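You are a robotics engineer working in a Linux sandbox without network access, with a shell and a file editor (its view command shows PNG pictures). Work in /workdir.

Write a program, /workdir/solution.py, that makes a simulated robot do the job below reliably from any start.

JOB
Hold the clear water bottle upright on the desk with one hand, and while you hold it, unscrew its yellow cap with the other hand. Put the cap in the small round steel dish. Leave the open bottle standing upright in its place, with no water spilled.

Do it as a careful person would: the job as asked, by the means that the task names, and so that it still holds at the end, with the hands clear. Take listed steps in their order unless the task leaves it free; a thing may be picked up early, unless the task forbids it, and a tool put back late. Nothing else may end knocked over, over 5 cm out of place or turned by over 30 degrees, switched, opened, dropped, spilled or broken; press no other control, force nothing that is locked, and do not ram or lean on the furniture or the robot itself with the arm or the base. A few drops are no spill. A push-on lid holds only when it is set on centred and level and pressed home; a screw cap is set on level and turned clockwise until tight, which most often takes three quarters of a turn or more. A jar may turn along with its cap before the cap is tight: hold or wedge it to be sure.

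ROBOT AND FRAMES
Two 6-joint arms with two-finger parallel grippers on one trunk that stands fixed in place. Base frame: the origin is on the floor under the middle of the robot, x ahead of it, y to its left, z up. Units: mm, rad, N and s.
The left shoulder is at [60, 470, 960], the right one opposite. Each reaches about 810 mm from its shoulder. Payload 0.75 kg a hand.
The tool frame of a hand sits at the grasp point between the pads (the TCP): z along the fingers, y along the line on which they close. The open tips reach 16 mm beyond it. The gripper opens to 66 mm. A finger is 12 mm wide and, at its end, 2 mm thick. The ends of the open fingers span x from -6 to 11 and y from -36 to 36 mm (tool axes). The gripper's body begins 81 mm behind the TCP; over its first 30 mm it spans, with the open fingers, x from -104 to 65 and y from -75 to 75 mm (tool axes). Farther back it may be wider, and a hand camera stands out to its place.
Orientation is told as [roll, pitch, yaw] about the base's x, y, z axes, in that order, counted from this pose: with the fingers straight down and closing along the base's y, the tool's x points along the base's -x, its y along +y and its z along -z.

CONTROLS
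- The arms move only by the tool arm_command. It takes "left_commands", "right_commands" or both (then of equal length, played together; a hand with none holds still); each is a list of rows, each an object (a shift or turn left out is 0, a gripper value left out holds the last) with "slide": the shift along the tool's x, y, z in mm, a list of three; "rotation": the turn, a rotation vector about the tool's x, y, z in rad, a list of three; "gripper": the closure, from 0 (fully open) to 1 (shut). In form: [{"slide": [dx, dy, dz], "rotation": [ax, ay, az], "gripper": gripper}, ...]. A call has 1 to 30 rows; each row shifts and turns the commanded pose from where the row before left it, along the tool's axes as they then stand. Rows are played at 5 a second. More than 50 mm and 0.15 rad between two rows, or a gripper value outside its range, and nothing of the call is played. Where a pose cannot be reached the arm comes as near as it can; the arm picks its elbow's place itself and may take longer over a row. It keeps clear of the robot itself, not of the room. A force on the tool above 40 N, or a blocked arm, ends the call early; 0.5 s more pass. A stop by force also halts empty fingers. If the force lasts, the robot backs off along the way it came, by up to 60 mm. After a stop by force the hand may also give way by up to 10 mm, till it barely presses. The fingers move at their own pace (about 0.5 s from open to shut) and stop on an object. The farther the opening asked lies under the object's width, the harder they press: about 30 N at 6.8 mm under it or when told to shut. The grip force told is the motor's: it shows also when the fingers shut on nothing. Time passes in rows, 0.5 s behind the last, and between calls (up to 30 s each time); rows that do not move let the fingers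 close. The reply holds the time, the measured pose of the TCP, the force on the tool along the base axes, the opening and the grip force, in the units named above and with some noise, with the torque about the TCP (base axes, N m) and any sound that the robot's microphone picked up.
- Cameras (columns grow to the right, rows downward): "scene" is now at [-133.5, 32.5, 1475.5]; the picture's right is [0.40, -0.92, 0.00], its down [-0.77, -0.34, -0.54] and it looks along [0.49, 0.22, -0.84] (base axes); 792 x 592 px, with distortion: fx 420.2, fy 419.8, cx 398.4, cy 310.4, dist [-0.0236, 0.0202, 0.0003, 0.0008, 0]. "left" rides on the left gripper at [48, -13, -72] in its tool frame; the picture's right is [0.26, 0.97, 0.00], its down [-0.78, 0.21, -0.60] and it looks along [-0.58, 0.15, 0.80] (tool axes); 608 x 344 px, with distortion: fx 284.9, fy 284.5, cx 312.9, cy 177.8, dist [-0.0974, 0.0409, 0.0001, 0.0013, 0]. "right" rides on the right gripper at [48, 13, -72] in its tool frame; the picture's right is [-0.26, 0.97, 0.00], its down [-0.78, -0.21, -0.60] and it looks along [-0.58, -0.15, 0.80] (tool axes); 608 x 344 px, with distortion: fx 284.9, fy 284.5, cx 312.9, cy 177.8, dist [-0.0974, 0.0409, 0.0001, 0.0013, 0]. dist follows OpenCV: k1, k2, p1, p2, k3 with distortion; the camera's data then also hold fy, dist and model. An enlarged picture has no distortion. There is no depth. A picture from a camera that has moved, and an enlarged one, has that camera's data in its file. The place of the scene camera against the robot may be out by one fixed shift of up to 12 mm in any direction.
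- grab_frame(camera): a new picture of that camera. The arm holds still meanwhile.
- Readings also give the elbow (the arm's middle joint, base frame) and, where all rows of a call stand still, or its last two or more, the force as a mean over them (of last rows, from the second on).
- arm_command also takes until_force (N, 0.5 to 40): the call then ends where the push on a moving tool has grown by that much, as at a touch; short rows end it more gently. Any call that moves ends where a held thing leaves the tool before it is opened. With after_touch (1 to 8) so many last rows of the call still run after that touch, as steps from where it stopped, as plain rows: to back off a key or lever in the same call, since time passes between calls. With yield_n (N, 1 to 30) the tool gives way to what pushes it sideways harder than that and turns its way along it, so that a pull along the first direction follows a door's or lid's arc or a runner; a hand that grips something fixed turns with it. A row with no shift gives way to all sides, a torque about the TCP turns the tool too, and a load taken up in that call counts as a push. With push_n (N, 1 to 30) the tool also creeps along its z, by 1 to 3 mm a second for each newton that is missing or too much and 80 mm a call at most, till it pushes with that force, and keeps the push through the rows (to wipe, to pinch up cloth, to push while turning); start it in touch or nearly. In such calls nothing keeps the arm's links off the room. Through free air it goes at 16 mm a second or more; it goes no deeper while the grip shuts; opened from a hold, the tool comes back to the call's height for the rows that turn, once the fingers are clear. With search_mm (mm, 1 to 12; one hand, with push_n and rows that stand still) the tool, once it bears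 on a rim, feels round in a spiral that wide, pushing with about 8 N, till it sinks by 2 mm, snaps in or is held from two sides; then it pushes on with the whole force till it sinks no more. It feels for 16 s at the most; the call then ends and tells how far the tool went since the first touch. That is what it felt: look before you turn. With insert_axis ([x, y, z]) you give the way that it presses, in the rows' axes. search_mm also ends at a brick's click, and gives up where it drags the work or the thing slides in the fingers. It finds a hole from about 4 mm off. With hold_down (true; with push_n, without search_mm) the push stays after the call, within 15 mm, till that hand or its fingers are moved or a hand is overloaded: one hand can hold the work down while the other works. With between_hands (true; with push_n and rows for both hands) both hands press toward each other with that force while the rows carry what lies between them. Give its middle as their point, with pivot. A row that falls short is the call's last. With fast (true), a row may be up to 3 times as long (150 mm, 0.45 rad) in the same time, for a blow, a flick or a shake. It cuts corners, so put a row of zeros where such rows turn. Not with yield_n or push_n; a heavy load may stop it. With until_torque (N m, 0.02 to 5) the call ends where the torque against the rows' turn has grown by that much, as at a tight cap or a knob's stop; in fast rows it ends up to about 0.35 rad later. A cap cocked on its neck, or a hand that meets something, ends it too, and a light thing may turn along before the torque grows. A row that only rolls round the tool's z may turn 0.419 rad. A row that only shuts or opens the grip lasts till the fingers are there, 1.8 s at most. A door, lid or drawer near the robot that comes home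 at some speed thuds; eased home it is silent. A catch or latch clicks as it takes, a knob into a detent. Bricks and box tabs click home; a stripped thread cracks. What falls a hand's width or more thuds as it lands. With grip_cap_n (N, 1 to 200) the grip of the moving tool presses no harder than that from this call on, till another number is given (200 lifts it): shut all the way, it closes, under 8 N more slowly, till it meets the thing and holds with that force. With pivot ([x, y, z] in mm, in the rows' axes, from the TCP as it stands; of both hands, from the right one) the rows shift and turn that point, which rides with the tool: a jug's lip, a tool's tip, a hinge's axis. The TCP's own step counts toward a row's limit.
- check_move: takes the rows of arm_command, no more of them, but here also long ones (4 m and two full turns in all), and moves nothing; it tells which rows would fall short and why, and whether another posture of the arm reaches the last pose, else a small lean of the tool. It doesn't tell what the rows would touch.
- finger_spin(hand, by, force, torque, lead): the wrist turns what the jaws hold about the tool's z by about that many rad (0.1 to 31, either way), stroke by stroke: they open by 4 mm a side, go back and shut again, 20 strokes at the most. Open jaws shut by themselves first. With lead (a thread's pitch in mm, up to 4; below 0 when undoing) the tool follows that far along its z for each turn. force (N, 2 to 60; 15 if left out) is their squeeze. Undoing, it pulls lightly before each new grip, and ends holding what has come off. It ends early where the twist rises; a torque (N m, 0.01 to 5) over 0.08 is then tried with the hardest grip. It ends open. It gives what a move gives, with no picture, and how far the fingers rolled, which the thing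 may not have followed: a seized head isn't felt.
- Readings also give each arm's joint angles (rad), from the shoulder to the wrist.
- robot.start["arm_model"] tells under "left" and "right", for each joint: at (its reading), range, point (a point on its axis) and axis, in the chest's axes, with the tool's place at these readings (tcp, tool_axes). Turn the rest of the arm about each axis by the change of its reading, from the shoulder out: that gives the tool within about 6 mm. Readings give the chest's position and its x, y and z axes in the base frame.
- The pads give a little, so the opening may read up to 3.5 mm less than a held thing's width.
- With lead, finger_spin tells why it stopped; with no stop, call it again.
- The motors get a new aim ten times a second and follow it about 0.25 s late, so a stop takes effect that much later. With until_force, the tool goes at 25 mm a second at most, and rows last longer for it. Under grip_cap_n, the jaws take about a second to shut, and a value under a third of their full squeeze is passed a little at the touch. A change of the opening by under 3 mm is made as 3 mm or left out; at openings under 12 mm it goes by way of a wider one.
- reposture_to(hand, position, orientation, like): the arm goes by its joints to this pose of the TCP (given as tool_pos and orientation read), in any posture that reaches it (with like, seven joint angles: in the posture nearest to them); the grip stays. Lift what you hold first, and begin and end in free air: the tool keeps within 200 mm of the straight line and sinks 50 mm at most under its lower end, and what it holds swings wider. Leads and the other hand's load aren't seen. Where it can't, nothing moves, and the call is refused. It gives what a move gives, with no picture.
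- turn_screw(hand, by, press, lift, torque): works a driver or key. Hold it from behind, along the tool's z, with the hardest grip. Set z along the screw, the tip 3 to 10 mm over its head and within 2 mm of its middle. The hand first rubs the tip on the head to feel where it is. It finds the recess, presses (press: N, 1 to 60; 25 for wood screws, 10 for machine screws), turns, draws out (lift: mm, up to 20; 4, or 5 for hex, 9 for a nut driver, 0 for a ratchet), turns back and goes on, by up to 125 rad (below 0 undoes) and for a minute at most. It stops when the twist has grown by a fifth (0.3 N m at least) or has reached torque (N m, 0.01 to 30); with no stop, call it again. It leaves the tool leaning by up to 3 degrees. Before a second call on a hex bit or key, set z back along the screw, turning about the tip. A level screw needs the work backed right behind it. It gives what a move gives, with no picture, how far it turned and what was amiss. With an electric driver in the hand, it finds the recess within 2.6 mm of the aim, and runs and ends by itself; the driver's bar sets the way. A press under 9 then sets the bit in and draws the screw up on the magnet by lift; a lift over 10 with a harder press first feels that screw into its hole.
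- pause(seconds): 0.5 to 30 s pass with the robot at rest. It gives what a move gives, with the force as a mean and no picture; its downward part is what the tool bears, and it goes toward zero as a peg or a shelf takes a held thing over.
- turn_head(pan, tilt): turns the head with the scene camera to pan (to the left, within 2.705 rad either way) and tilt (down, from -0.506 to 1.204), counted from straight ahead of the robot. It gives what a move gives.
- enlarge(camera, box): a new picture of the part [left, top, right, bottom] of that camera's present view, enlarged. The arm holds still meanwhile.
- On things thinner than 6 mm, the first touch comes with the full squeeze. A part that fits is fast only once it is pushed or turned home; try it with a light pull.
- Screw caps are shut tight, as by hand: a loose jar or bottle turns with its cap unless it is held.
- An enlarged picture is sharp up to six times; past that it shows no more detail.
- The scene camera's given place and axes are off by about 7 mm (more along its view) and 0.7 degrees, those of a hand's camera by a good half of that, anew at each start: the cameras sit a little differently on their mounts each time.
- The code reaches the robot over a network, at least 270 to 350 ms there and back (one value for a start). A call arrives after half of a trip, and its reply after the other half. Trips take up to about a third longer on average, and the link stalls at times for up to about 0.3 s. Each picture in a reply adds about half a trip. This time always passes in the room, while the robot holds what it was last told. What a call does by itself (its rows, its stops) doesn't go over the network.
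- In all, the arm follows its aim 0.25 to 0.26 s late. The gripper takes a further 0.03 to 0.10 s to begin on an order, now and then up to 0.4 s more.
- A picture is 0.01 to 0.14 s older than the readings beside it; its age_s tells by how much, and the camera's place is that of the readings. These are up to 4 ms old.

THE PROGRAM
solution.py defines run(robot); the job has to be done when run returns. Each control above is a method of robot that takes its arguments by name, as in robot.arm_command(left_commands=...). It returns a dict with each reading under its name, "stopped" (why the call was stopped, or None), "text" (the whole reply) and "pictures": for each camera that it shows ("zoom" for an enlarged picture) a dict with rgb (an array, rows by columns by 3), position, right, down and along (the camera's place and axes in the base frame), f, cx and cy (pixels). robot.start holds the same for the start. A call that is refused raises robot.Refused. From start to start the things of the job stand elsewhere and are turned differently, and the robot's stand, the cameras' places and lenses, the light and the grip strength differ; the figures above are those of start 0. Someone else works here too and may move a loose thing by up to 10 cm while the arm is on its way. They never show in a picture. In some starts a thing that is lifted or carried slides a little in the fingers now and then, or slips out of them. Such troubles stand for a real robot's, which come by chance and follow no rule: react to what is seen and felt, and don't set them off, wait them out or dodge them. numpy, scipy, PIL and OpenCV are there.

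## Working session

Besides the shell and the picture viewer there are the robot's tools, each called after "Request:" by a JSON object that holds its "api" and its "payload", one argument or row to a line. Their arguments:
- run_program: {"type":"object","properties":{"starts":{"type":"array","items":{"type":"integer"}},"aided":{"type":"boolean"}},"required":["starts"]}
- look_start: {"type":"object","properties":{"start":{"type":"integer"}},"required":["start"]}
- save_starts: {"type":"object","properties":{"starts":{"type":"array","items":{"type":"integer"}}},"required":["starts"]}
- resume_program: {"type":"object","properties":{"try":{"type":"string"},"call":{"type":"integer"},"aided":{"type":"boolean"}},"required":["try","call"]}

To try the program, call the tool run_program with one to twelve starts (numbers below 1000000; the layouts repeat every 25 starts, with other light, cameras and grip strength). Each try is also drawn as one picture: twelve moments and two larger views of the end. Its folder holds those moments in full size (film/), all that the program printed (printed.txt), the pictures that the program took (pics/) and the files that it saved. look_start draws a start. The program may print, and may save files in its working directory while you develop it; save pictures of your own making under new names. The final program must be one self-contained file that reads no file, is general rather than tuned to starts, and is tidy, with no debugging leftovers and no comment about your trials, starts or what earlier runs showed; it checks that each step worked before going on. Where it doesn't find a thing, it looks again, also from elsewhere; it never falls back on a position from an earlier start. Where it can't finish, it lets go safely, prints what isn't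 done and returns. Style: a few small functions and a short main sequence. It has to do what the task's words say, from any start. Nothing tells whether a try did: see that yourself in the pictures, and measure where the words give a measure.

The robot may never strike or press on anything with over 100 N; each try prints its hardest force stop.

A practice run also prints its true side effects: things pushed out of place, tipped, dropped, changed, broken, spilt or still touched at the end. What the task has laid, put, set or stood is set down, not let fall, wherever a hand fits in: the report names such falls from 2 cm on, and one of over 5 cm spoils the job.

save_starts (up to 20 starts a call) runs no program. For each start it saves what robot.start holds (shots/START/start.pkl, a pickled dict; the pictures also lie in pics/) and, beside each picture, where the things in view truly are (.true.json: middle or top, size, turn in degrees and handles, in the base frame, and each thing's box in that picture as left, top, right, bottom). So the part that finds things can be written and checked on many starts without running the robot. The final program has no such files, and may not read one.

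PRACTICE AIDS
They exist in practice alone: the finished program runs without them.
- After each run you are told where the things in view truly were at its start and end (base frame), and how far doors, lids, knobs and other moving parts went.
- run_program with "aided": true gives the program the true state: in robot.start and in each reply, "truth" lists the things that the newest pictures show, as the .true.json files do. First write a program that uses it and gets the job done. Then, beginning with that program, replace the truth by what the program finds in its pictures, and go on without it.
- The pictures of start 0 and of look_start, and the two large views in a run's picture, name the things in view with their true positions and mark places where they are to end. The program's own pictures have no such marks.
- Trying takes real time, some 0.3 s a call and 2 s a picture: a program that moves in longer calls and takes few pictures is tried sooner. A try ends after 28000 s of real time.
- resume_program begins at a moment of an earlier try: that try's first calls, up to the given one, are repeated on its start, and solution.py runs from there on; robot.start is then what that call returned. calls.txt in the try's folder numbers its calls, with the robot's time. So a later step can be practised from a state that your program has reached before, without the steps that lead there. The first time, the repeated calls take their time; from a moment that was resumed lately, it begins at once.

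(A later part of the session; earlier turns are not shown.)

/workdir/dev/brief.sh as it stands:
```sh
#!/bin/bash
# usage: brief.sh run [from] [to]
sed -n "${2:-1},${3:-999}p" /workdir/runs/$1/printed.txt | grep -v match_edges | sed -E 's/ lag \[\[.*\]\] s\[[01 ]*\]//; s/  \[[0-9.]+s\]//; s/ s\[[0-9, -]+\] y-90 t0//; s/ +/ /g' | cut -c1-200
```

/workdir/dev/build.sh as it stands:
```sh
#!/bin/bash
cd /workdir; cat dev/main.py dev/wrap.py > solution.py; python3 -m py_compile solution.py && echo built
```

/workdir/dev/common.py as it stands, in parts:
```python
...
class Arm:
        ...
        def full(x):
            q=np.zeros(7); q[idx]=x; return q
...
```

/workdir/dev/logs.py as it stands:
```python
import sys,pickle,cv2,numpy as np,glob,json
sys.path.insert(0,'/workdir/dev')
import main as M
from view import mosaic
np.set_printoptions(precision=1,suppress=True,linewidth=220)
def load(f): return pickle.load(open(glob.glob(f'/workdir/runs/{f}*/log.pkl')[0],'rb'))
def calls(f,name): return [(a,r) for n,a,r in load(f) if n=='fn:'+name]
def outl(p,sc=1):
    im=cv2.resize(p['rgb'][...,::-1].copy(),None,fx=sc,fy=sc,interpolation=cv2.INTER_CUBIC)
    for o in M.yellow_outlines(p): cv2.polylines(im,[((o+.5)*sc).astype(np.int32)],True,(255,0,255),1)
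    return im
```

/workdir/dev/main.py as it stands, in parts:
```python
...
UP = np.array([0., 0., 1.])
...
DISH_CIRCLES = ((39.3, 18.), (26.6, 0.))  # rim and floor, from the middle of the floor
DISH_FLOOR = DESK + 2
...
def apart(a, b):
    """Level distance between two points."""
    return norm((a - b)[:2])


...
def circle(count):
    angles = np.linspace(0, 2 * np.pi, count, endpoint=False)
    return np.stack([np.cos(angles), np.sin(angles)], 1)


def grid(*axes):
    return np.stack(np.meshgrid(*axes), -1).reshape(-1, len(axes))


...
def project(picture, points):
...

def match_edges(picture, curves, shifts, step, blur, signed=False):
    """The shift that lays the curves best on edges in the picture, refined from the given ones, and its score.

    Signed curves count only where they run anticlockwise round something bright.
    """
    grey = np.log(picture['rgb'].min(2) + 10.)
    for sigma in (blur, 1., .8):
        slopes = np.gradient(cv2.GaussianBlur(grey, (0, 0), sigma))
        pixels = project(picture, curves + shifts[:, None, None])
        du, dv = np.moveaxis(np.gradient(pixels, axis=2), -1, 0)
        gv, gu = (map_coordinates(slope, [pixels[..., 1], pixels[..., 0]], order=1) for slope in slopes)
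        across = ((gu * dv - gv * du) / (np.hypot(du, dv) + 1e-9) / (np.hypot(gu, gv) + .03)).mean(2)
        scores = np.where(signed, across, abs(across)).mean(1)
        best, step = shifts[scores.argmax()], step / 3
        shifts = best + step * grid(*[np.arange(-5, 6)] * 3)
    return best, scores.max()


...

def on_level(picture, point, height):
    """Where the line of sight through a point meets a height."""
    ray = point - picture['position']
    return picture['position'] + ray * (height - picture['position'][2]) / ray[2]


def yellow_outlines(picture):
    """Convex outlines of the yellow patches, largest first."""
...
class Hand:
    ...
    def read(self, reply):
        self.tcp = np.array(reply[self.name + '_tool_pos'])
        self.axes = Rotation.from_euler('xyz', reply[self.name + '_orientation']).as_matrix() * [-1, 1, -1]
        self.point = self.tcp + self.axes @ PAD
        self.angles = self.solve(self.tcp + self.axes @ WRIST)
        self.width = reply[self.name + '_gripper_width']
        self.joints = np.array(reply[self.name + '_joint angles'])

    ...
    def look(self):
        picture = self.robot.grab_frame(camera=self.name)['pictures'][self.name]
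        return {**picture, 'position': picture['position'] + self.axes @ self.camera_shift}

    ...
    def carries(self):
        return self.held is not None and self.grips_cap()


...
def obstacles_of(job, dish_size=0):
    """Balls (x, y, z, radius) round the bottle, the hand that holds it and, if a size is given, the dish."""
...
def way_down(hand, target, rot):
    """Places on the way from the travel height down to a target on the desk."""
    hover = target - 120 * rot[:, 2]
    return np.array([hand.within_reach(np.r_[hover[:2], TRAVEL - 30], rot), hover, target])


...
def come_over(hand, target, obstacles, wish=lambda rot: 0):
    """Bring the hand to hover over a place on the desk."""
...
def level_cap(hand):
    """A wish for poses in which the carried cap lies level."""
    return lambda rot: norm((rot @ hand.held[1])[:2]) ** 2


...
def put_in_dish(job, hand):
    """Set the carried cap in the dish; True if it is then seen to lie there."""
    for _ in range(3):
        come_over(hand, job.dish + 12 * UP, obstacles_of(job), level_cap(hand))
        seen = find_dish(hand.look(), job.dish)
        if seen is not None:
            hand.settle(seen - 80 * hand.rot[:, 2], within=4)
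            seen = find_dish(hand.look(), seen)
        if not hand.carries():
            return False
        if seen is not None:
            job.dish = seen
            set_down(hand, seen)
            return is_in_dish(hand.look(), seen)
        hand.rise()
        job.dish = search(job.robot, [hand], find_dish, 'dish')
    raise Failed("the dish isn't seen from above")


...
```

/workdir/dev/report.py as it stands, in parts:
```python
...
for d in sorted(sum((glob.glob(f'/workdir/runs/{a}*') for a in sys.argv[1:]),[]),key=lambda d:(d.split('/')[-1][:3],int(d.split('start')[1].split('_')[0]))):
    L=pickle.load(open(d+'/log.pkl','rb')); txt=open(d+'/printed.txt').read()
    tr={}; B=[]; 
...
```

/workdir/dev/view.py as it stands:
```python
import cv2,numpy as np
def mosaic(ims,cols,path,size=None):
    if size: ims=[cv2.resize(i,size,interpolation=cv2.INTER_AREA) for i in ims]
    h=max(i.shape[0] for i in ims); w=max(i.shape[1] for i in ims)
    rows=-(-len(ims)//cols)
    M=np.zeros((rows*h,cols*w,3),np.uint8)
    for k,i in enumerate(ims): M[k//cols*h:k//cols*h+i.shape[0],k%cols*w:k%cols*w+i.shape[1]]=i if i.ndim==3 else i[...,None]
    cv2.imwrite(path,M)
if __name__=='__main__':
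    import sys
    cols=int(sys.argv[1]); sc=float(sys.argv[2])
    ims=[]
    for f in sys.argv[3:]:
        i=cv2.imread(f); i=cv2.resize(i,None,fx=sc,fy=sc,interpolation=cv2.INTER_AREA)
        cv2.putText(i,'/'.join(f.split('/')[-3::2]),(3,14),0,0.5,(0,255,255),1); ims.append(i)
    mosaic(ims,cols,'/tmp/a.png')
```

```bash
cd /workdir && dev/brief.sh 014_start22 | tail -62; dev/py dev/view.py 2 1.2 runs/014_start22/pics/{129,136,143,114}_right.png
```

```text
#83 t=155 l move [416.7 9.8 881.5] rot(z=-22,t=11) err [ 5.3 -5. 4.9] F[18.2, -25.1, -2.0] Tz -0.11 w40.3
 lay_down -> [440.6 0. 760.6]
#84 t=158 l move [ 379.1 64.2 1090. ] rot(z=-22,t=11) err [-3.2 2.4 1.5] F[-0.5, 1.0, -9.1] Tz 0.03 w40.3
#85 t=160 l swing [ 290. 400. 1130.] rot(z=-17,t=0) err [ 5.4 -1.8 -5.2] F[11.4, -4.5, 7.8] Tz 0.05 w40.3
#86 right grip (52,) {} -> w=52.1 F=0.1 at [ 291.8 -399.2 1125.3]
#87 t=164 r move [ 353.6 -222.9 1077.7] rot(z=40,t=0) err [ 0.1 -0.3 1.7] F[-11.2, -9.7, -8.4] Tz -0.05 w52.1
#88 t=167 r move [ 415.4 -46.5 1030. ] rot(z=80,t=11) err [ 0.6 1. -3.1] F[-19.5, -22.9, -12.0] Tz -0.1 w52.1
#89 t=169 r move [436.3 -23.5 878.2] rot(z=80,t=11) err [-1. 0.1 1.5] F[5.1, 4.3, 5.6] Tz 0.01 w52.1
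#90 PIC right w[560, 81, 857] y22 t0 l[423, 9, 756] y-24 t0
 find_loose_cap -> [424.2 3.8 755.3]
#91 t=172 r move [422.2 -6.9 812.2] rot(z=80,t=11) err [ 1.7 1. -0.1] F[4.1, 5.2, 4.7] Tz 0.11 w52.1
#92 PIC right w[560, 81, 857] y22 t0 l[423, 9, 756] y-24 t0
 find_loose_cap -> [424.1 5.3 755.3]
#93 t=174 r move [423.3 1. 779.9] rot(z=80,t=11) err [-0.9 -0.9 0.5] F[-13.6, -16.9, 3.5] Tz 0.1 w52.1
#94 PIC right w[560, 81, 857] y22 t0 l[423, 9, 756] y-24 t0
 find_loose_cap -> [424.1 6. 755.3]
#95 t=177 r move [424.1 6. 758.3] rot(z=80,t=11) err [-0.6 -0.4 0.8] F[-15.3, -18.6, 4.2] Tz 0.13 w52.1 CONTACT
#96 right grip (0,) {} -> w=30.4 F=32.6 at [423.8 7.8 759.1]
#97 t=180 r move [423.8 7.8 784.1] rot(z=80,t=11) err [ -1.1 -0.2 -13.9] F[14.2, 15.6, -7.1] Tz 0.02 w30.4
#98 t=182 r move [419.8 -17.4 872.9] rot(z=80,t=11) err [ 2.7 2.3 -0.6] F[17.1, 20.6, -2.7] Tz -0.1 w30.4
 pick_up -> None
#99 t=185 r move [ 404.2 -36.6 1030. ] rot(z=80,t=11) err [ 0.2 -0.6 -2. ] F[-19.2, -21.5, -12.2] Tz 0.01 w30.4
#100 t=187 r move [ 435.1 -117. 1029. ] rot(z=43,t=0) err [-0.1 2.2 0.9] F[-22.2, -20.0, -12.9] Tz 0.02 w30.4
#101 t=189 r move [ 490.7 -173.3 1030. ] rot(z=35,t=6) err [-1.1 -2.2 2.5] F[21.4, 14.7, 7.6] Tz 0.05 w30.4
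#102 t=192 r move [ 490.7 -173.3 883.4] rot(z=35,t=6) err [-1.6 -2.4 1.5] F[4.3, 3.6, 5.8] Tz 0.0 w30.4
#103 PIC right w[560, 81, 857] y22 t0 l[488, -173, 882] y-69 t6
 find_dish -> None
#104 t=195 r move [ 487.8 -176.7 1060. ] rot(z=35,t=6) err [ 1.3 0.6 -4.2] F[-22.6, -16.8, -14.1] Tz 0.0 w30.4
#106 PIC scene w[560, 81, 857] y22 t0 l[488, -174, 1050] y-68 t6
 find_dish -> [ 500.6 -166.4 752. ]
#107 t=198 r move [ 478.1 -182.7 1042.9] rot(z=35,t=0) err [2. 1.5 0.4] F[-24.2, -16.6, -13.7] Tz -0.01 w30.4
#108 t=200 r move [ 490.7 -173.2 1030. ] rot(z=35,t=6) err [-1.1 -0.1 1.7] F[22.1, 14.4, 9.0] Tz 0.02 w30.4
#109 t=202 r move [ 490.7 -173.2 883.4] rot(z=35,t=6) err [-2.6 -0.2 2.2] F[4.1, 2.9, 5.4] Tz 0.02 w30.4
#110 PIC right w[560, 81, 857] y22 t0 l[487, -171, 880] y-68 t6
 find_dish -> None
#111 t=206 r move [ 486.3 -174.6 1060. ] rot(z=35,t=6) err [ 0.5 -0.3 -4.4] F[-24.0, -16.1, -12.4] Tz -0.01 w30.4
#113 PIC scene w[560, 81, 857] y22 t0 l[486, -173, 1050] y-68 t6
 find_dish -> [ 500.6 -166.2 752. ]
#114 t=209 r move [ 477.5 -181.7 1042.8] rot(z=35,t=0) err [1.6 0.9 0. ] F[-23.5, -16.1, -13.2] Tz 0.0 w30.4
#115 t=210 r move [ 490.7 -173. 1030. ] rot(z=35,t=6) err [-0.8 0.3 2.4] F[25.6, 17.3, 10.5] Tz 0.01 w30.4
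#116 t=213 r move [ 490.7 -173. 883.4] rot(z=35,t=6) err [-1.3 -1. -0.7] F[3.9, 3.8, 6.4] Tz -0.03 w30.4
#117 PIC right w[560, 81, 857] y22 t0 l[489, -172, 877] y-68 t6
 find_dish -> None
#118 t=217 r move [ 487. -175.7 1060. ] rot(z=35,t=6) err [3.2 1.2 0.8] F[-23.6, -16.0, -14.5] Tz 0.02 w30.4
#120 PIC scene w[560, 81, 857] y22 t0 l[489, -172, 1055] y-68 t5
 find_dish -> [ 500.2 -166.2 752. ]
Not done: the dish isn't seen from above.
#121 left grip (66.0,) {} -> w=66.0 F=0.0 at [ 291.1 399.7 1125.4]
#123 PIC scene w[560, 81, 857] y22 t0 l[489, -172, 1055] y-68 t5
#124 t=226 r move [ 444.1 -140.8 1045.4] rot(z=41,t=0) err [-0.1 -0.9 -1.3] F[3.4, 2.3, 5.3] Tz 0.02 w30.4
#125 t=228 r move [ 426.7 -82.4 1030. ] rot(z=76,t=6) err [ 0.1 -0.5 -1. ] F[-19.0, -20.2, -9.4] Tz -0.06 w30.4
#126 t=230 r move [437.3 -71.6 883.5] rot(z=76,t=6) err [1.1 1.2 3.6] F[3.4, 3.4, 5.6] Tz 0.0 w30.4
#127 t=233 r move [440.2 -57.9 786.7] rot(z=76,t=6) err [-2.1 -3.2 -1.4] F[-14.1, -15.8, 2.9] Tz 0.05 w30.4
#128 t=234 r move [440.2 -57.9 786.7] rot(z=76,t=6) err [0.4 1.5 0.6] F[-11.4, -12.6, 2.7] Tz 0.0 w30.4
#129 t=236 r move [440.2 -57.9 768.7] rot(z=76,t=6) err [-2.1 -1.1 -2. ] F[4.5, 3.1, 5.1] Tz 0.04 w30.4 CONTACT
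#130 right grip (40.4,) {} -> w=40.3 F=0.0 at [437.8 -59.4 766.6]
#131 t=240 r move [437.8 -59.4 791.6] rot(z=76,t=6) err [ 1.2 1.2 -3. ] F[-2.9, -2.2, -8.9] Tz -0.02 w40.3
#132 t=242 r move [437.1 -72.6 883.4] rot(z=76,t=6) err [-0.1 0.7 0.9] F[-1.6, -1.2, -8.5] Tz -0.08 w40.3
 lay_down -> [440.2 -60. 760.6]
#133 t=245 r move [ 400.5 -109.1 1090. ] rot(z=76,t=6) err [ 1.3 -0.5 -2.7] F[-18.6, -19.0, -15.0] Tz 0.02 w40.3
#134 t=247 r swing [ 290. -400. 1130.] rot(z=17,t=0) err [ 3.4 1.8 -4.2] F[11.3, 3.6, 10.0] Tz 0.06 w40.3
END ====================================================================================================================================================================================================
```

View /tmp/a.png

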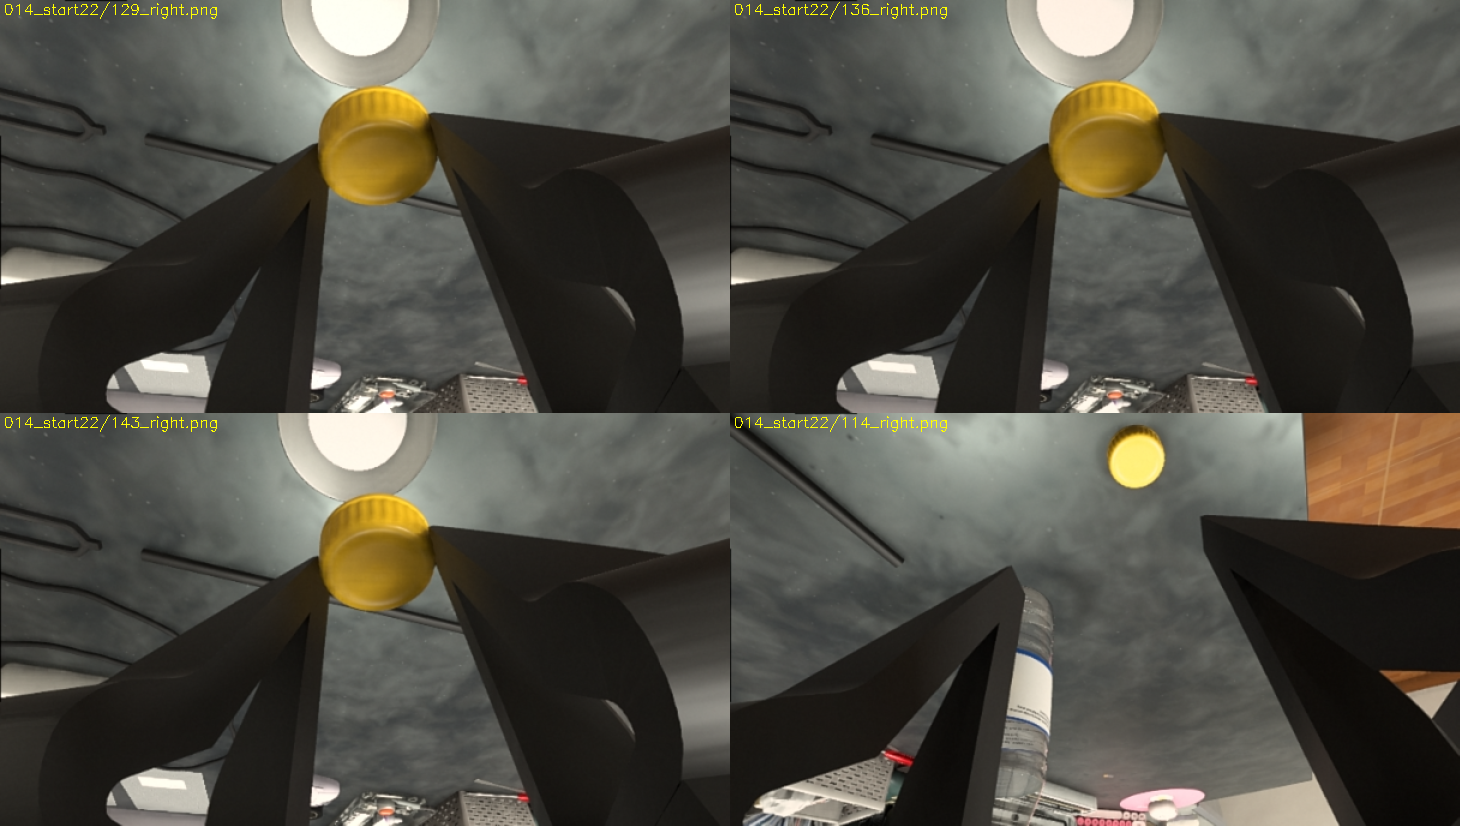

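```bash
cd /workdir && grep -B1 "find_dish" runs/01[2-4]*/printed.txt | grep -v "^--" | cut -c1-120 | paste - - | sed -E 's/runs\///g; s/printed.txt//g; s/ +/ /g' | cut -c1-170; cat /tmp/t9.py; grep -m1 "^start" runs/014_start22/printed.txt
```

```text
012_start2/- match_edges -> ([ 502.7 -129. 757.3], 0.81) [0.3s]	012_start2/: find_dish -> [ 507.2 -129.9 752. ] [0.3s]
012_start5/- match_edges -> ([ 473.3 -137.3 758.7], 0.76) [0.3s]	012_start5/: find_dish -> [ 478.7 -138.6 752. ] [0.3s]
012_start6/- match_edges -> ([ 523.7 -166.7 748.7], 0.85) [0.3s]	012_start6/: find_dish -> [ 520.8 -165.9 752. ] [0.3s]
012_start6/- match_edges -> ([ 535.1 -177.9 749.3], 0.56) [0.1s]	012_start6/: find_dish -> [ 535.1 -177.9 749.3] [0.1s]
012_start6/- match_edges -> ([ 532.8 -178.6 747. ], 0.55) [0.1s]	012_start6/: find_dish -> [ 532.8 -178.6 747. ] [0.1s]
012_start6/- match_edges -> ([ 536.8 -176.2 747. ], 0.69) [0.1s]	012_start6/: find_dish -> [ 536.8 -176.2 747. ] [0.1s]
012_start6/- match_edges -> ([ 532.8 -166.8 741. ], 0.80) [0.2s]	012_start6/: find_dish -> [ 532.8 -166.8 741. ] [0.2s]
013_start2/- match_edges -> ([ 502. -128.7 758.3], 0.81) [0.3s]	013_start2/: find_dish -> [ 507.4 -129.8 752. ] [0.3s]
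013_start2/- match_edges -> ([285.8 304.6 789.7], 0.38) [0.1s]	013_start2/: find_dish -> None [0.1s]
013_start2/- match_edges -> ([409.7 11. 728.3], 0.31) [0.1s]	013_start2/: find_dish -> None [0.1s]
013_start2/- match_edges -> ([ 528.4 -126.8 750.3], 0.60) [0.1s]	013_start2/: find_dish -> [ 528.4 -126.8 750.3] [0.1s]
013_start2/- match_edges -> ([ 530. -128.1 748.3], 0.61) [0.1s]	013_start2/: find_dish -> [ 530. -128.1 748.3] [0.1s]
013_start2/- match_edges -> ([ 532. -125.1 751.3], 0.76) [0.1s]	013_start2/: find_dish -> [ 532. -125.1 751.3] [0.1s]
013_start5/- match_edges -> ([ 473.7 -137.3 758.7], 0.78) [0.3s]	013_start5/: find_dish -> [ 479. -138.6 752. ] [0.3s]
013_start5/- match_edges -> ([ 478.7 -132.9 751.3], 0.65) [0.1s]	013_start5/: find_dish -> [ 478.7 -132.9 751.3] [0.1s]
013_start5/- match_edges -> ([ 479.7 -131.9 750. ], 0.54) [0.1s]	013_start5/: find_dish -> [ 479.7 -131.9 750. ] [0.1s]
013_start5/- match_edges -> ([ 481. -132.3 747.3], 0.75) [0.1s]	013_start5/: find_dish -> [ 481. -132.3 747.3] [0.1s]
014_start10/- match_edges -> ([ 482. -130. 758.7], 0.83) [0.2s]	014_start10/: find_dish -> [ 487.5 -131.2 752. ] [0.2s]
014_start10/- match_edges -> ([ 482.1 -131.5 746.7], 0.72) [0.2s]	014_start10/: find_dish -> [ 482.1 -131.5 746.7] [0.2s]
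014_start10/- match_edges -> ([ 481.5 -130.2 748.7], 0.58) [0.2s]	014_start10/: find_dish -> [ 481.5 -130.2 748.7] [0.2s]
014_start10/- match_edges -> ([ 482.1 -131.2 747.3], 0.78) [0.2s]	014_start10/: find_dish -> [ 482.1 -131.2 747.3] [0.2s]
014_start13/- match_edges -> ([ 462. -183.7 756.7], 0.83) [0.2s]	014_start13/: find_dish -> [ 465.7 -184.8 752. ] [0.2s]
014_start13/- match_edges -> ([ 478.7 -172.2 753. ], 0.56) [0.2s]	014_start13/: find_dish -> [ 478.7 -172.2 753. ] [0.2s]
014_start13/- match_edges -> ([ 478.3 -173.5 752.3], 0.55) [0.2s]	014_start13/: find_dish -> [ 478.3 -173.5 752.3] [0.2s]
014_start13/- match_edges -> ([ 479. -171.8 751. ], 0.73) [0.2s]	014_start13/: find_dish -> [ 479. -171.8 751. ] [0.2s]
014_start22/- match_edges -> ([ 495. -165. 758.7], 0.81) [0.2s]	014_start22/: find_dish -> [ 500.6 -166.5 752. ] [0.2s]
014_start22/- match_edges -> ([ 554.9 -149.8 757.7], 0.45) [0.2s]	014_start22/: find_dish -> None [0.2s]
014_start22/- match_edges -> ([ 496.7 -165.3 756.7], 0.82) [0.3s]	014_start22/: find_dish -> [ 500.6 -166.4 752. ] [0.3s]
014_start22/- match_edges -> ([ 553.6 -147.4 750.3], 0.44) [0.2s]	014_start22/: find_dish -> None [0.2s]
014_start22/- match_edges -> ([ 495. -164.7 758.7], 0.82) [0.3s]	014_start22/: find_dish -> [ 500.6 -166.2 752. ] [0.3s]
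014_start22/- match_edges -> ([ 554.9 -148.2 746.7], 0.43) [0.2s]	014_start22/: find_dish -> None [0.2s]
014_start22/- match_edges -> ([ 494.7 -164.7 758.7], 0.82) [0.3s]	014_start22/: find_dish -> [ 500.2 -166.2 752. ] [0.3s]
014_start3/- match_edges -> ([ 517. -174.7 754.3], 0.82) [0.2s]	014_start3/: find_dish -> [ 519. -175.2 752. ] [0.2s]
014_start3/- match_edges -> ([ 536.3 -183.6 757. ], 0.69) [0.2s]	014_start3/: find_dish -> [ 536.3 -183.6 757. ] [0.2s]
014_start3/- match_edges -> ([ 536.3 -181.2 753.3], 0.59) [0.2s]	014_start3/: find_dish -> [ 536.3 -181.2 753.3] [0.2s]
014_start3/- match_edges -> ([ 537. -183.2 756.3], 0.72) [0.2s]	014_start3/: find_dish -> [ 537. -183.2 756.3] [0.2s]
014_start4/- match_edges -> ([ 408.3 -216.3 747. ], 0.48) [0.2s]	014_start4/: find_dish -> None [0.2s]
014_start4/- match_edges -> ([ 399.3 -213. 756. ], 0.48) [0.2s]	014_start4/: find_dish -> None [0.2s]
014_start4/- match_edges -> ([ 395. -221.3 747.3], 0.47) [0.2s]	014_start4/: find_dish -> None [0.2s]
014_start4/- match_edges -> ([ 480.3 -222.7 746.7], 0.76) [0.2s]	014_start4/: find_dish -> [ 478.8 -223.3 752. ] [0.2s]
014_start4/- match_edges -> ([ 481.1 -226.9 752.3], 0.65) [0.2s]	014_start4/: find_dish -> [ 481.1 -226.9 752.3] [0.2s]
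014_start4/- match_edges -> ([ 481.1 -227.9 752.3], 0.55) [0.2s]	014_start4/: find_dish -> [ 481.1 -227.9 752.3] [0.2s]
014_start4/- match_edges -> ([ 481.8 -228.9 756. ], 0.66) [0.2s]	014_start4/: find_dish -> [ 481.8 -228.9 756. ] [0.2s]
014_start9/- match_edges -> ([ 463. -137. 755.], 0.81) [0.2s]	014_start9/: find_dish -> [ 465.4 -137.6 752. ] [0.2s]
014_start9/- match_edges -> ([ 478.4 -124.6 757.3], 0.54) [0.2s]	014_start9/: find_dish -> [ 478.4 -124.6 757.3] [0.2s]
014_start9/- match_edges -> ([ 480. -125.2 751. ], 0.53) [0.2s]	014_start9/: find_dish -> [ 480. -125.2 751. ] [0.2s]
014_start9/- match_edges -> ([ 481. -124.9 749.7], 0.71) [0.2s]	014_start9/: find_dish -> [ 481. -124.9 749.7] [0.2s]
from logs import *
me=M.match_edges; sc=[0]
def me2(*a):
    r=me(*a); sc[0]=r[1]; return r
M.match_edges=me2
ims=[]
for f in ('012_start6','013_start5','013_start2'):
    for a,r in calls(f,'find_dish'):
        if len(a)<3 or r is None: continue
        p,near=a[0],a[1]
        M.find_dish(p,near); line=f'{f} h={p["position"][2]:.0f} true {sc[0]:.2f} off:'
        for d in ((100,0),(-90,0),(0,100),(0,-100),(70,70),(70,-70),(-70,70),(-70,-70),(60,0),(0,60),(0,-60),(-60,0)):
            q=M.find_dish(p,r+np.r_[d,0]); line+=f' {sc[0]:.2f}'+('*' if q is not None and M.apart(q,r)<8 else '')
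        q=M.find_dish(p); print(line,'global',f'{sc[0]:.2f}',None if q is None else q-r)
        if p['position'][2]<1200: ims.append(p['rgb'][...,::-1])

res=[]
for s in range(40):
    st=pickle.load(open(f'shots/{s}/start.pkl','rb'))
    for c in ('scene','left','right'):
        p=st['pictures'][c]; T={t['name']:t for t in json.load(open(f'shots/{s}/pics/000_{c}.true.json'))['things']}
        q=M.find_dish(p); t=sc[0]; d=T.get('steel screw dish')
        good=False
        if d is not None:
            d=np.r_[d['centre'][:2],752.]; u=M.project(p,d); im=p['rgb'].copy()
            q=M.on_level(p,me(p,np.concatenate([np.c_[r_*M.circle(36),np.full(36,h_)].reshape(6,6,3) for r_,h_ in M.DISH_CIRCLES]),M.grid(np.arange(280, 680, 4.), np.arange(-420, 200, 4.), [752.]),3.,1.5,np.arange(12)>=6)[0],752)
            good=M.apart(q,d)<40
        res.append((c,s,round(t,2),good))
for c in ('scene','left','right'):
    print(c,'true',sorted((float(t),s) for cc,s,t,g in res if cc==c and g)[:6],'false',sorted((float(t),s) for cc,s,t,g in res if cc==c and not g)[-4:])

start w[561, 76, 856] y22 t0 l[561, 76, 960] y22 t0 s[480, -180, 760] y-90 t0
```

```bash
cd /workdir && cp dev/main.py dev/main_v14.py && python3 - <<'E'
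s=open('dev/main.py').read()
old=s[s.index("def match_edges"):s.index("def on_level")]
new='''def match_edges(picture, curves, shifts, step, blur, signed=False, least_share=1.):
    """The shift that lays the curves best on edges in the picture, refined from the given ones, and its score.

    Signed curves count only where they run anticlockwise round something bright. What lies outside the
    picture or behind the cap doesn't lower the score, as long as the least share of the curves shows.
    """
    grey = np.log(picture['rgb'].min(2) + 10.)
    shown = np.ones_like(grey)
    for outline in yellow_outlines(picture):
        cv2.fillConvexPoly(shown, np.int32(outline), 0)
    shown = cv2.erode(shown, np.ones((7, 7)))
    for sigma in (blur, 1., .8):
        layers = shown, *np.gradient(cv2.GaussianBlur(grey, (0, 0), sigma))
        pixels = project(picture, curves + shifts[:, None, None])
        du, dv = np.moveaxis(np.gradient(pixels, axis=2), -1, 0)
        shows, gv, gu = (map_coordinates(layer, [pixels[..., 1], pixels[..., 0]], order=1) for layer in layers)
        across = (shows * (gu * dv - gv * du) / (np.hypot(du, dv) + 1e-9) / (np.hypot(gu, gv) + .03)).mean(2)
        scores = np.where(signed, across, abs(across)).mean(1) / np.maximum(shows.mean((1, 2)), least_share)
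        best, step = shifts[scores.argmax()], step / 3
        shifts = best + step * grid(*[np.arange(-5, 6)] * 3)
    return best, scores.max()


def find_dish(picture, near=None):
    """Middle of the dish's floor, close to a given place or anywhere on the desk; None if it isn't seen."""
    curves = np.concatenate([np.c_[radius * circle(36), np.full(36, height)].reshape(6, 6, 3)
                             for radius, height in DISH_CIRCLES])
    signed = np.arange(12) >= 6
    if near is None:
        places = grid(np.arange(280, 680, 4.), np.arange(-420, 200, 4.), [DISH_FLOOR])
        place, score = match_edges(picture, curves, places, 3., 1.5, signed)
        return on_level(picture, place, DISH_FLOOR) if score > .62 else None
    places = near + grid(np.arange(-60, 61, 3.), np.arange(-60, 61, 3.), np.arange(-24, 25, 6.))
    place, score = match_edges(picture, curves, places, 3., 2.5, signed, least_share=.6)
    return place if score > .5 else None


'''
open('dev/main.py','w').write(s.replace(old,new))
E
cat > /tmp/t9.py <<'E'
from logs import *
me=M.match_edges; sc=[0,0]
def me2(*a,**k):
    if 'least_share' in k: k['least_share']=float(sys.argv[1])
    r=me(*a,**k); sc[0]=r[1]; sc[1]=r[0]; return r
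M.match_edges=me2
T=[];F=[]
for f in ('012_start6','013_start5','013_start2','014_start10','014_start13','014_start22','014_start3','014_start4','014_start9'):
    for a,r in calls(f,'find_dish'):
        if len(a)<3 or a[1][1]>-60: continue
        p,near=a[0],a[1]
        M.find_dish(p,near); r=sc[1]; T.append(sc[0]); line=f'{f} h={p["position"][2]:.0f} {r} true {sc[0]:.2f} off:'
        for d in ((100,0),(-100,0),(0,100),(0,-100),(80,80),(80,-80),(-80,80),(-80,-80)):
            M.find_dish(p,r+np.r_[d,0]); g=M.apart(sc[1],r)<8; line+=f' {sc[0]:.2f}'+('*' if g else '')
            if not g: F.append(sc[0])
        print(line)
print(np.sort(T)[:5]*100,np.sort(F)[-5:]*100)
E
dev/py /tmp/t9.py .6 & dev/py /tmp/t9.py .5 | tail -1;  wait
```

```text
[69.8 73.1 73.4 73.5 74.3] [43.  43.6 44.7 44.7 51. ]
012_start6 h=970 [ 535.1 -177.9  749.3] true 0.75 off: 0.27 0.22 0.24 0.28 0.27 0.28 0.19 0.18
012_start6 h=916 [ 532.8 -178.6  747. ] true 0.76 off: 0.34 0.19 0.26 0.23 0.30 0.24 0.12 0.18
012_start6 h=959 [ 537.1 -176.2  749. ] true 0.65 off: 0.26 0.19 0.16 0.18 0.27 0.26 0.07 0.18
012_start6 h=1489 [ 532.8 -167.2  740.3] true 0.86 off: 0.43 0.36 0.42 0.32 0.37 0.51 0.42 0.32
013_start5 h=956 [ 478.7 -132.9  751.3] true 0.75 off: 0.28 0.24 0.21 0.23 0.34 0.28 0.24 0.22
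013_start5 h=904 [ 481.  -131.6  749. ] true 0.74 off: 0.35 0.23 0.34 0.27 0.35 0.32 0.23 0.24
013_start5 h=951 [ 480.7 -132.6  748.7] true 0.77 off: 0.27 0.22 0.27 0.26 0.30 0.32 0.22 0.21
013_start2 h=971 [ 528.7 -126.8  749.3] true 0.80 off: 0.41 0.19 0.38 0.20 0.35 0.31 0.20 0.17
013_start2 h=916 [ 529.  -128.1  750. ] true 0.77 off: 0.39 0.19 0.39 0.23 0.39 0.29 0.26 0.13
013_start2 h=967 [ 532.7 -125.4  749.7] true 0.73 off: 0.32 0.15 0.29 0.20 0.32 0.26 0.20 0.15
014_start10 h=956 [ 481.8 -131.9  748. ] true 0.82 off: 0.32 0.21 0.25 0.24 0.29 0.29 0.21 0.19
014_start10 h=900 [ 481.5 -130.2  748.3] true 0.75 off: 0.34 0.21 0.34 0.27 0.32 0.29 0.25 0.23
014_start10 h=952 [ 481.8 -131.2  747. ] true 0.80 off: 0.36 0.26 0.26 0.28 0.36 0.29 0.26 0.21
014_start13 h=963 [ 478.7 -172.2  753. ] true 0.77 off: 0.41 0.16 0.35 0.22 0.40 0.29 0.19 0.16
014_start13 h=911 [ 478.3 -173.5  752. ] true 0.78 off: 0.39 0.18 0.34 0.21 0.39 0.33 0.21 0.09
014_start13 h=958 [ 478.3 -171.8  752.7] true 0.79 off: 0.28 0.15 0.30 0.22 0.29 0.27 0.20 0.12
014_start22 h=960 [ 480.9 -184.5  749. ] true 0.61 off: 0.31 0.05 0.22 0.22 0.32 0.28 0.17 0.11
014_start22 h=961 [ 481.9 -184.4  747.3] true 0.63 off: 0.31 0.06 0.21 0.22 0.33 0.27 0.17 0.11
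014_start22 h=958 [ 481.6 -184.5  747.7] true 0.61 off: 0.30 0.06 0.22 0.21 0.29 0.28 0.17 0.11
014_start3 h=912 [ 536.7 -182.6  755.7] true 0.77 off: 0.25 0.22 0.30 0.32 0.41 0.29 0.25 0.36
014_start3 h=871 [ 536.3 -181.2  753.3] true 0.78 off: 0.35 0.25 0.28 0.26 0.44 0.29 0.33 0.15
014_start3 h=912 [ 537.  -182.9  756. ] true 0.81 off: 0.28 0.21 0.35 0.27 0.28 0.28 0.23 0.27
014_start4 h=965 [ 481.5 -227.3  752.7] true 0.81 off: 0.26 0.33 0.14 0.22 0.21 0.31 0.33 0.26
014_start4 h=917 [ 481.5 -228.3  752.7] true 0.78 off: 0.33 0.26 0.16 0.33 0.22 0.33 0.18 0.26
014_start4 h=962 [ 481.8 -228.6  755.7] true 0.78 off: 0.22 0.32 0.16 0.23 0.19 0.34 0.15 0.32
014_start9 h=966 [ 478.4 -124.2  757.3] true 0.68 off: 0.34 0.16 0.35 0.20 0.39 0.30 0.21 0.15
014_start9 h=916 [ 480.  -125.2  751. ] true 0.76 off: 0.39 0.17 0.37 0.19 0.39 0.30 0.25 0.08
014_start9 h=961 [ 480.4 -124.6  751.7] true 0.76 off: 0.32 0.15 0.29 0.20 0.32 0.27 0.19 0.09
[60.9 61.1 63.1 64.7 67.8] [42.1 42.4 43.  43.6 51. ]
```

```bash
cd /workdir && python3 - <<'E'
s=open('dev/main.py').read()
def rep(a,b):
    global s
    assert s.count(a)==1,a
    s=s.replace(a,b)
rep("signed, least_share=.6)\n    return place if score > .5 else None","signed, least_share=.5)\n    return place if score > .55 else None")
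rep('''    """Places on the way from the travel height down to a target on the desk."""
    hover = target - 120 * rot[:, 2]
''','''    """Places on the way down to a target on the desk. An empty hand hovers to one side, for a better view."""
    hover = target + rot @ [0 if hand.carries() else 25, 0, -120]
''')
rep('''    for _ in range(3):
        come_over(hand, job.dish + 12 * UP, obstacles_of(job), level_cap(hand))
        seen = find_dish(hand.look(), job.dish)
        if seen is not None:
            hand.settle''','''    obstacles, wish = obstacles_of(job), level_cap(hand)
    for nudge in (0, 0, 30, -30):
        aim = job.dish + nudge * hand.rot[:, 0] * [1, 1, 0]
        come_over(hand, aim + 12 * UP, obstacles, wish)
        seen = find_dish(hand.look(), job.dish)
        if seen is not None:
            if apart(seen, aim) > 35:
                come_over(hand, seen + 12 * UP, obstacles, wish)
            hand.settle''')
open('dev/main.py','w').write(s)
E
dev/build.sh; dev/brief.sh 014_start10 | sed -n '/#5[2-9] /p;/#6[0-2] /p'; dev/brief.sh 014_start3 | sed -n 25,140p | grep -E "move|grip" | cut -c1-130
```

```text
built
#52 t=80 r move [470.3 70.7 965.5] rot(z=19,t=43) err [-3.4 -3.5 -2.3] F[7.4, 13.8, -2.1] Tz 0.13 w56.0
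#53 t=81 r move [470.3 70.7 965.5] rot(z=19,t=43) err [ 0.3 2.7 -3.8] F[-17.8, -31.5, -6.9] Tz 0.18 w56.0
#54 t=83 r move [470.3 70.7 965.5] rot(z=19,t=43) err [-3.1 -2.6 -2.5] F[18.2, 34.6, 3.2] Tz -0.14 w56.0
#55 t=84 r move [470.3 70.7 965.5] rot(z=19,t=43) err [0.1 1.6 5.7] F[-17.3, -31.5, -6.0] Tz 0.15 w56.0
#56 t=85 r move [470.3 70.7 965.5] rot(z=19,t=43) err [ 0.7 1.1 -3.7] F[18.2, 34.6, 4.1] Tz -0.22 w56.0
#57 !! arm_command stopped=stopped in row 2 (right hand): the force on the tool passed its limit at 40 N (the readings are from after the stop); the commanded pose is now the measured one []
#58 t=88 r move [470.3 70.7 965.5] rot(z=19,t=43) err [-2.9 0.4 13.8] F[18.8, 34.7, 4.9] Tz -0.2 w56.0
#59 PIC right w[468, 69, 857] y1 t0 l[469, 69, 960] y1 t0
#60 t=90 r move [470.8 70.5 965.1] rot(z=19,t=43) err [-1.5 -1.1 1.3] F[2.6, 8.2, -2.9] Tz 0.26 w56.0
#61 t=91 r move [470.8 70.5 965.1] rot(z=19,t=43) err [ 1.5 2.8 15.5] F[-16.3, -30.2, -5.9] Tz 0.19 w56.0
#62 t=92 r move [470.8 70.5 965.1] rot(z=19,t=43) err [-2.5 -4.7 -7.1] F[18.5, 33.0, 2.9] Tz -0.26 w56.0
#20 t=32 l move [538. -84.4 968.4] rot(z=-79,t=83) err [-1.2 -1.6 -4.4] F[12.0, -12.0, -0.7] Tz 0.29 w66.0
#21 t=33 l move [538. -84.4 968.4] rot(z=-79,t=83) err [ 1.3 -0.7 0.1] F[-10.0, 7.5, -4.8] Tz -0.34 w66.0
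#23 t=36 l move [535.7 -84.3 943.5] rot(z=-79,t=83) err [ 0.3 2.5 -4.2] F[5.0, -4.4, 5.1] Tz 0.35 w66.0
#24 t=37 l move [535.7 -84.3 943.5] rot(z=-79,t=83) err [-1.6 1.2 -4.3] F[-4.9, 4.2, -5.9] Tz 0.16 w66.0
#25 t=38 l move [535.7 -84.3 943.5] rot(z=-79,t=83) err [-0.7 -0.4 3.4] F[-21.7, 15.9, 3.7] Tz 0.4 w66.0
#26 t=39 l move [535.7 -84.3 943.5] rot(z=-79,t=83) err [2.8 1.2 3.1] F[-16.5, 12.2, 5.3] Tz 0.01 w66.0
#27 t=41 l move [535.7 -84.3 943.5] rot(z=-79,t=83) err [ 1. 1.5 -1.6] F[7.8, -6.5, -5.1] Tz 0.41 w66.0
#28 t=42 l move [535.7 -84.3 943.5] rot(z=-79,t=83) err [-0.9 -1.1 1.9] F[-7.2, 6.1, -5.4] Tz 0.16 w66.0
#29 t=43 l move [535.7 -84.3 943.5] rot(z=-79,t=83) err [ 0.3 -1.2 -5.9] F[-15.4, 11.6, 4.6] Tz 0.26 w66.0
#30 t=44 l move [535.7 -84.3 943.5] rot(z=-79,t=83) err [ 0.2 1.2 -11.5] F[24.2, -19.3, -9.2] Tz -0.16 w66.0
#31 t=48 l move [535.7 -84.3 862.5] rot(z=-79,t=83) err [2.1 1.1 2.8] F[-19.3, 14.9, 8.6] Tz 0.32 w66.0
#32 left grip (0,) {'force': 20} -> w=52.2 F=17.6 at [538.4 -83.4 866.3]
#33 t=54 r move [ 507.5 -114.6 1086.8] rot(z=84,t=32) err [ 4.2 -0.1 -11.1] F[-0.9, -0.6, 3.2] Tz 0.08 w66.0
#34 t=55 r move [ 528. -95.6 1034. ] rot(z=84,t=32) err [-1.2 2.2 3.5] F[-21.6, -13.6, -8.3] Tz 0.05 w66.0
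#36 right grip (56,) {} -> w=56.0 F=0.0 at [ 527.1 -93.1 1036.9]
#37 t=59 r move [513.7 -67.3 989.1] rot(z=85,t=26) err [ 1.3 -0.3 -1.4] F[-25.4, -19.0, -7.7] Tz 0.2 w56.0
#38 t=61 r move [513.7 -67.3 968.5] rot(z=85,t=26) err [ -2.2 -2.5 -16.7] F[30.3, 20.5, 4.9] Tz 0.13 w56.0
#39 t=62 r move [513.7 -67.3 968.5] rot(z=85,t=26) err [6.9 5.9 1.7] F[-26.8, -19.8, -8.7] Tz -0.11 w56.0
#40 t=63 r move [513.7 -67.3 968.5] rot(z=85,t=26) err [ 0.6 -5.2 3.4] F[27.5, 21.1, 5.9] Tz 0.08 w56.0
#41 t=64 r move [513.7 -67.3 968.5] rot(z=85,t=26) err [ 3.4 -0.9 -2. ] F[-25.1, -18.1, -6.6] Tz -0.06 w56.0
#42 t=66 r move [513.7 -67.3 968.5] rot(z=85,t=26) err [-0.8 2.7 -1.8] F[20.8, 13.5, 1.9] Tz 0.04 w56.0
#43 t=67 r move [513.7 -67.3 968.5] rot(z=85,t=26) err [-0.7 0.2 -2.3] F[21.7, 16.3, 1.7] Tz -0.08 w56.0
#44 t=68 r move [513.7 -67.3 968.5] rot(z=85,t=26) err [1.7 1. 0.2] F[-24.3, -16.9, -6.0] Tz 0.16 w56.0
#46 t=70 r move [513.2 -69.9 964.9] rot(z=85,t=30) err [-1.2 -0.7 0.3] F[25.6, 17.9, 4.6] Tz 0.13 w56.0
#48 t=72 r move [513.7 -70.4 966.2] rot(z=85,t=26) err [0.5 4.1 1.9] F[-25.8, -18.2, -7.3] Tz -0.07 w56.0
#49 t=73 r move [513.7 -70.4 966.2] rot(z=85,t=26) err [-2.8 -2.1 -0.9] F[28.1, 20.0, 5.7] Tz 0.12 w56.0
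#50 t=74 r move [513.7 -70.4 966.2] rot(z=85,t=26) err [2.2 0.6 2.1] F[-25.5, -17.6, -7.9] Tz -0.13 w56.0
#51 t=76 r move [513.7 -70.4 966.2] rot(z=85,t=26) err [-2. 0.8 0.9] F[26.1, 18.0, 4.0] Tz 0.06 w56.0
#52 t=77 r move [513.7 -70.4 966.2] rot(z=85,t=26) err [1.6 0.9 0. ] F[-26.1, -16.3, -7.7] Tz -0.17 w56.0
#54 t=79 r move [513.2 -70.1 965.5] rot(z=85,t=29) err [-1. -1.4 -1.3] F[26.7, 18.7, 4.0] Tz 0.15 w56.0
#55 t=80 r move [513.2 -70.1 965.5] rot(z=85,t=29) err [-0.2 -0.2 1.3] F[-24.5, -16.4, -7.8] Tz -0.12 w56.0
#57 t=83 r move [513.5 -70.2 965.8] rot(z=85,t=26) err [ 2.3 -0.4 -0. ] F[-25.0, -18.0, -7.6] Tz -0.06 w56.0
#58 t=84 r move [513.5 -70.2 965.8] rot(z=85,t=26) err [-4.3 -2.1 -2.1] F[27.2, 17.3, 4.6] Tz 0.21 w56.0
#59 t=85 r move [513.5 -70.2 965.8] rot(z=85,t=26) err [ 3.7 1.5 -0.8] F[-27.2, -18.1, -7.5] Tz -0.07 w56.0
#60 t=87 r move [513.5 -70.2 965.8] rot(z=85,t=26) err [-1.6 0. -0.7] F[29.3, 19.1, 5.2] Tz 0.14 w56.0
#62 t=91 r move [513.4 -69.9 965.9] rot(z=-1,t=27) err [0.9 0.3 1.8] F[-17.8, -20.0, -5.7] Tz 0.15 w56.0
#63 t=92 r move [513.4 -69.9 965.9] rot(z=-1,t=27) err [0.3 1.1 2.4] F[11.0, 11.1, -1.5] Tz 0.06 w56.0
#64 t=94 r move [513.4 -69.9 965.9] rot(z=-1,t=27) err [-0.5 -3. -3.7] F[9.7, 10.9, -1.5] Tz 0.05 w56.0
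#65 t=95 r move [513.4 -69.9 965.9] rot(z=-1,t=27) err [3.5 1. 0.4] F[-19.6, -22.2, -7.3] Tz 0.08 w56.0
#66 t=96 r move [513.4 -69.9 965.9] rot(z=-1,t=27) err [-0.4 -0.7 -4. ] F[16.5, 16.8, 0.9] Tz 0.0 w56.0
#67 t=98 r move [513.4 -69.9 965.9] rot(z=-1,t=27) err [-0.9 -1.4 -2.8] F[-13.3, -15.1, -5.6] Tz 0.04 w56.0
#68 t=99 r move [513.4 -69.9 965.9] rot(z=-1,t=27) err [1.6 1.9 4.4] F[-20.0, -22.6, -7.7] Tz 0.07 w56.0
#69 t=100 r move [513.4 -69.9 965.9] rot(z=-1,t=27) err [-3. -0.7 -1.1] F[23.7, 25.2, 5.1] Tz -0.1 w56.0
#71 t=102 r move [512.8 -71.2 961.8] rot(z=-1,t=26) err [-0.3 -0.1 1.2] F[21.4, 23.6, 4.4] Tz -0.19 w56.0
#73 right grip (0,) {} -> w=30.2 F=33.1 at [512.2 -71.3 962.2]
#74 t=109 r move [512. -70.2 966.1] rot(z=85,t=26) err [ 1.4 0.3 -0.4] F[-26.3, -18.0, -1.4] Tz -0.22 w30.2 CONTACT
#75 right grip (56,) {} -> w=56.3 F=0.0 at [513.5 -69.6 966. ]
#76 t=114 r move [512.9 -71.2 962. ] rot(z=-1,t=26) err [-1. 1.1 -2. ] F[-18.5, -20.6, -5.6] Tz 0.12 w56.3
#77 t=116 r move [512.9 -71.2 962. ] rot(z=-1,t=26) err [2.4 2.1 7. ] F[-2.2, -2.9, -8.9] Tz 0.08 w56.3
#78 t=117 r move [512.9 -71.2 962. ] rot(z=-1,t=26) err [-3.1 -4.4 -1. ] F[10.3, 11.1, -2.3] Tz 0.14 w56.3
#79 t=118 r move [512.9 -71.2 962. ] rot(z=-1,t=26) err [-0.2 -0.4 -4.4] F[-19.1, -21.6, -6.9] Tz 0.13 w56.3
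#80 t=120 r move [512.9 -71.2 962. ] rot(z=-1,t=26) err [1.9 3. 0.5] F[-20.4, -22.8, -7.7] Tz 0.09 w56.3
#81 t=121 r move [512.9 -71.2 962. ] rot(z=-1,t=26) err [-1.9 -0.3 -1.5] F[21.2, 23.9, 4.5] Tz -0.1 w56.3
#82 t=122 r move [512.9 -71.2 962. ] rot(z=-1,t=26) err [-0.9 -0.6 0. ] F[-18.5, -19.5, -7.1] Tz 0.1 w56.3
#84 right grip (0,) {} -> w=30.6 F=33.1 at [512.1 -71.3 962.4]
#85 t=129 r move [512. -70.2 967. ] rot(z=85,t=26) err [ 1.7 1.7 -0.5] F[-28.0, -17.8, -7.0] Tz -0.25 w30.6 CONTACT
#86 right grip (56,) {} -> w=55.5 F=0.0 at [516.2 -69.7 968.1]
#87 t=134 r move [512. -71.3 963.3] rot(z=-1,t=26) err [2.1 1.7 1.7] F[-19.5, -22.1, -6.8] Tz 0.17 w55.5
#88 t=136 r move [512. -71.3 963.3] rot(z=-1,t=26) err [-1.1 1.2 -2.2] F[21.7, 23.3, 4.5] Tz -0.1 w55.5
#89 t=137 r move [512. -71.3 963.3] rot(z=-1,t=26) err [-0.2 0.8 4. ] F[-1.7, -2.3, -9.4] Tz 0.12 w55.5
#90 t=138 r move [512. -71.3 963.3] rot(z=-1,t=26) err [-1.6 -4.1 -3.2] F[13.1, 14.9, -0.4] Tz 0.02 w55.5
#91 t=140 r move [512. -71.3 963.3] rot(z=-1,t=26) err [2.4 1.9 1.2] F[-19.1, -21.7, -7.4] Tz 0.11 w55.5
#92 t=141 r move [512. -71.3 963.3] rot(z=-1,t=26) err [-0.1 -0. -2.1] F[21.7, 22.0, 3.6] Tz -0.02 w55.5
#93 t=142 r move [512. -71.3 963.3] rot(z=-1,t=26) err [2.2 3.3 9.2] F[1.9, 2.8, -4.8] Tz 0.03 w55.5
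#94 t=144 r move [512. -71.3 963.3] rot(z=-1,t=26) err [-2.8 -4. -3.5] F[20.3, 24.0, 4.2] Tz -0.1 w55.5
#96 t=145 r move [511.9 -71.6 964.4] rot(z=-1,t=26) err [-1.4 -0.6 -9.2] F[-18.5, -22.0, -5.6] Tz 0.14 w55.5
#97 t=147 r move [511.9 -71.6 964.4] rot(z=-1,t=26) err [3.2 3.9 1.8] F[-19.9, -20.5, -6.8] Tz 0.12 w55.5
#98 t=148 r move [511.9 -71.6 964.4] rot(z=-1,t=26) err [-3.4 -4.8 -0.4] F[20.4, 22.5, 4.9] Tz -0.08 w55.5
#99 t=149 r move [511.9 -71.6 964.4] rot(z=-1,t=26) err [1.9 1.2 5.9] F[-19.7, -21.4, -6.6] Tz 0.11 w55.5
#100 t=151 r move [511.9 -71.6 964.4] rot(z=-1,t=26) err [-2.1 -4.1 -2.9] F[20.6, 24.2, 4.0] Tz -0.09 w55.5
#101 t=152 r move [511.9 -71.6 964.4] rot(z=-1,t=26) err [1.8 2.8 2.2] F[-18.5, -22.4, -7.8] Tz 0.09 w55.5
#102 t=153 r move [511.9 -71.6 964.4] rot(z=-1,t=26) err [-2.2 -2. 0.6] F[20.5, 23.4, 3.7] Tz -0.16 w55.5
#103 t=154 r move [511.9 -71.6 964.4] rot(z=-1,t=26) err [2.5 2.5 0.3] F[-21.0, -21.7, -7.1] Tz 0.07 w55.5
#105 t=156 r move [512. -71.3 964.1] rot(z=-1,t=26) err [ 1.2 -0.2 -0.6] F[19.4, 20.8, 3.0] Tz 0.02 w55.5
#107 right grip (0,) {} -> w=30.5 F=33.3 at [511.5 -72.2 963.4]
#108 t=163 r move [512. -70.2 968. ] rot(z=85,t=26) err [ 0.8 0.6 -0.7] F[-25.8, -17.2, -0.7] Tz -0.21 w30.5 CONTACT
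#110 t=165 r move [512.7 -69.6 976.3] rot(z=85,t=26) err [ 0.3 0.4 -8.9] F[-27.8, -20.1, -5.5] Tz -0.14 w30.5 CONTACT
#111 t=167 r move [512.7 -69.6 980.3] rot(z=85,t=26) err [ -0.1 0.4 -12.8] F[-28.7, -20.7, -9.8] Tz -0.19 w30.6 CONTACT
#113 t=169 r move [512.7 -69.6 967.3] rot(z=85,t=26) err [-1.9 -1.1 0.2] F[28.1, 19.8, 6.6] Tz 0.14 w30.6 CONTACT
#114 right grip (56,) {} -> w=55.5 F=0.1 at [510.7 -71.5 966.3]
#115 t=174 r move [512. -71. 964.1] rot(z=-1,t=26) err [ 1.9 1.9 -1.5] F[-18.5, -22.4, -7.0] Tz 0.16 w55.5
#116 t=175 r move [512. -71. 964.1] rot(z=-1,t=26) err [-0.6 -0.7 -1.5] F[18.8, 21.1, 2.5] Tz 0.03 w55.5
```

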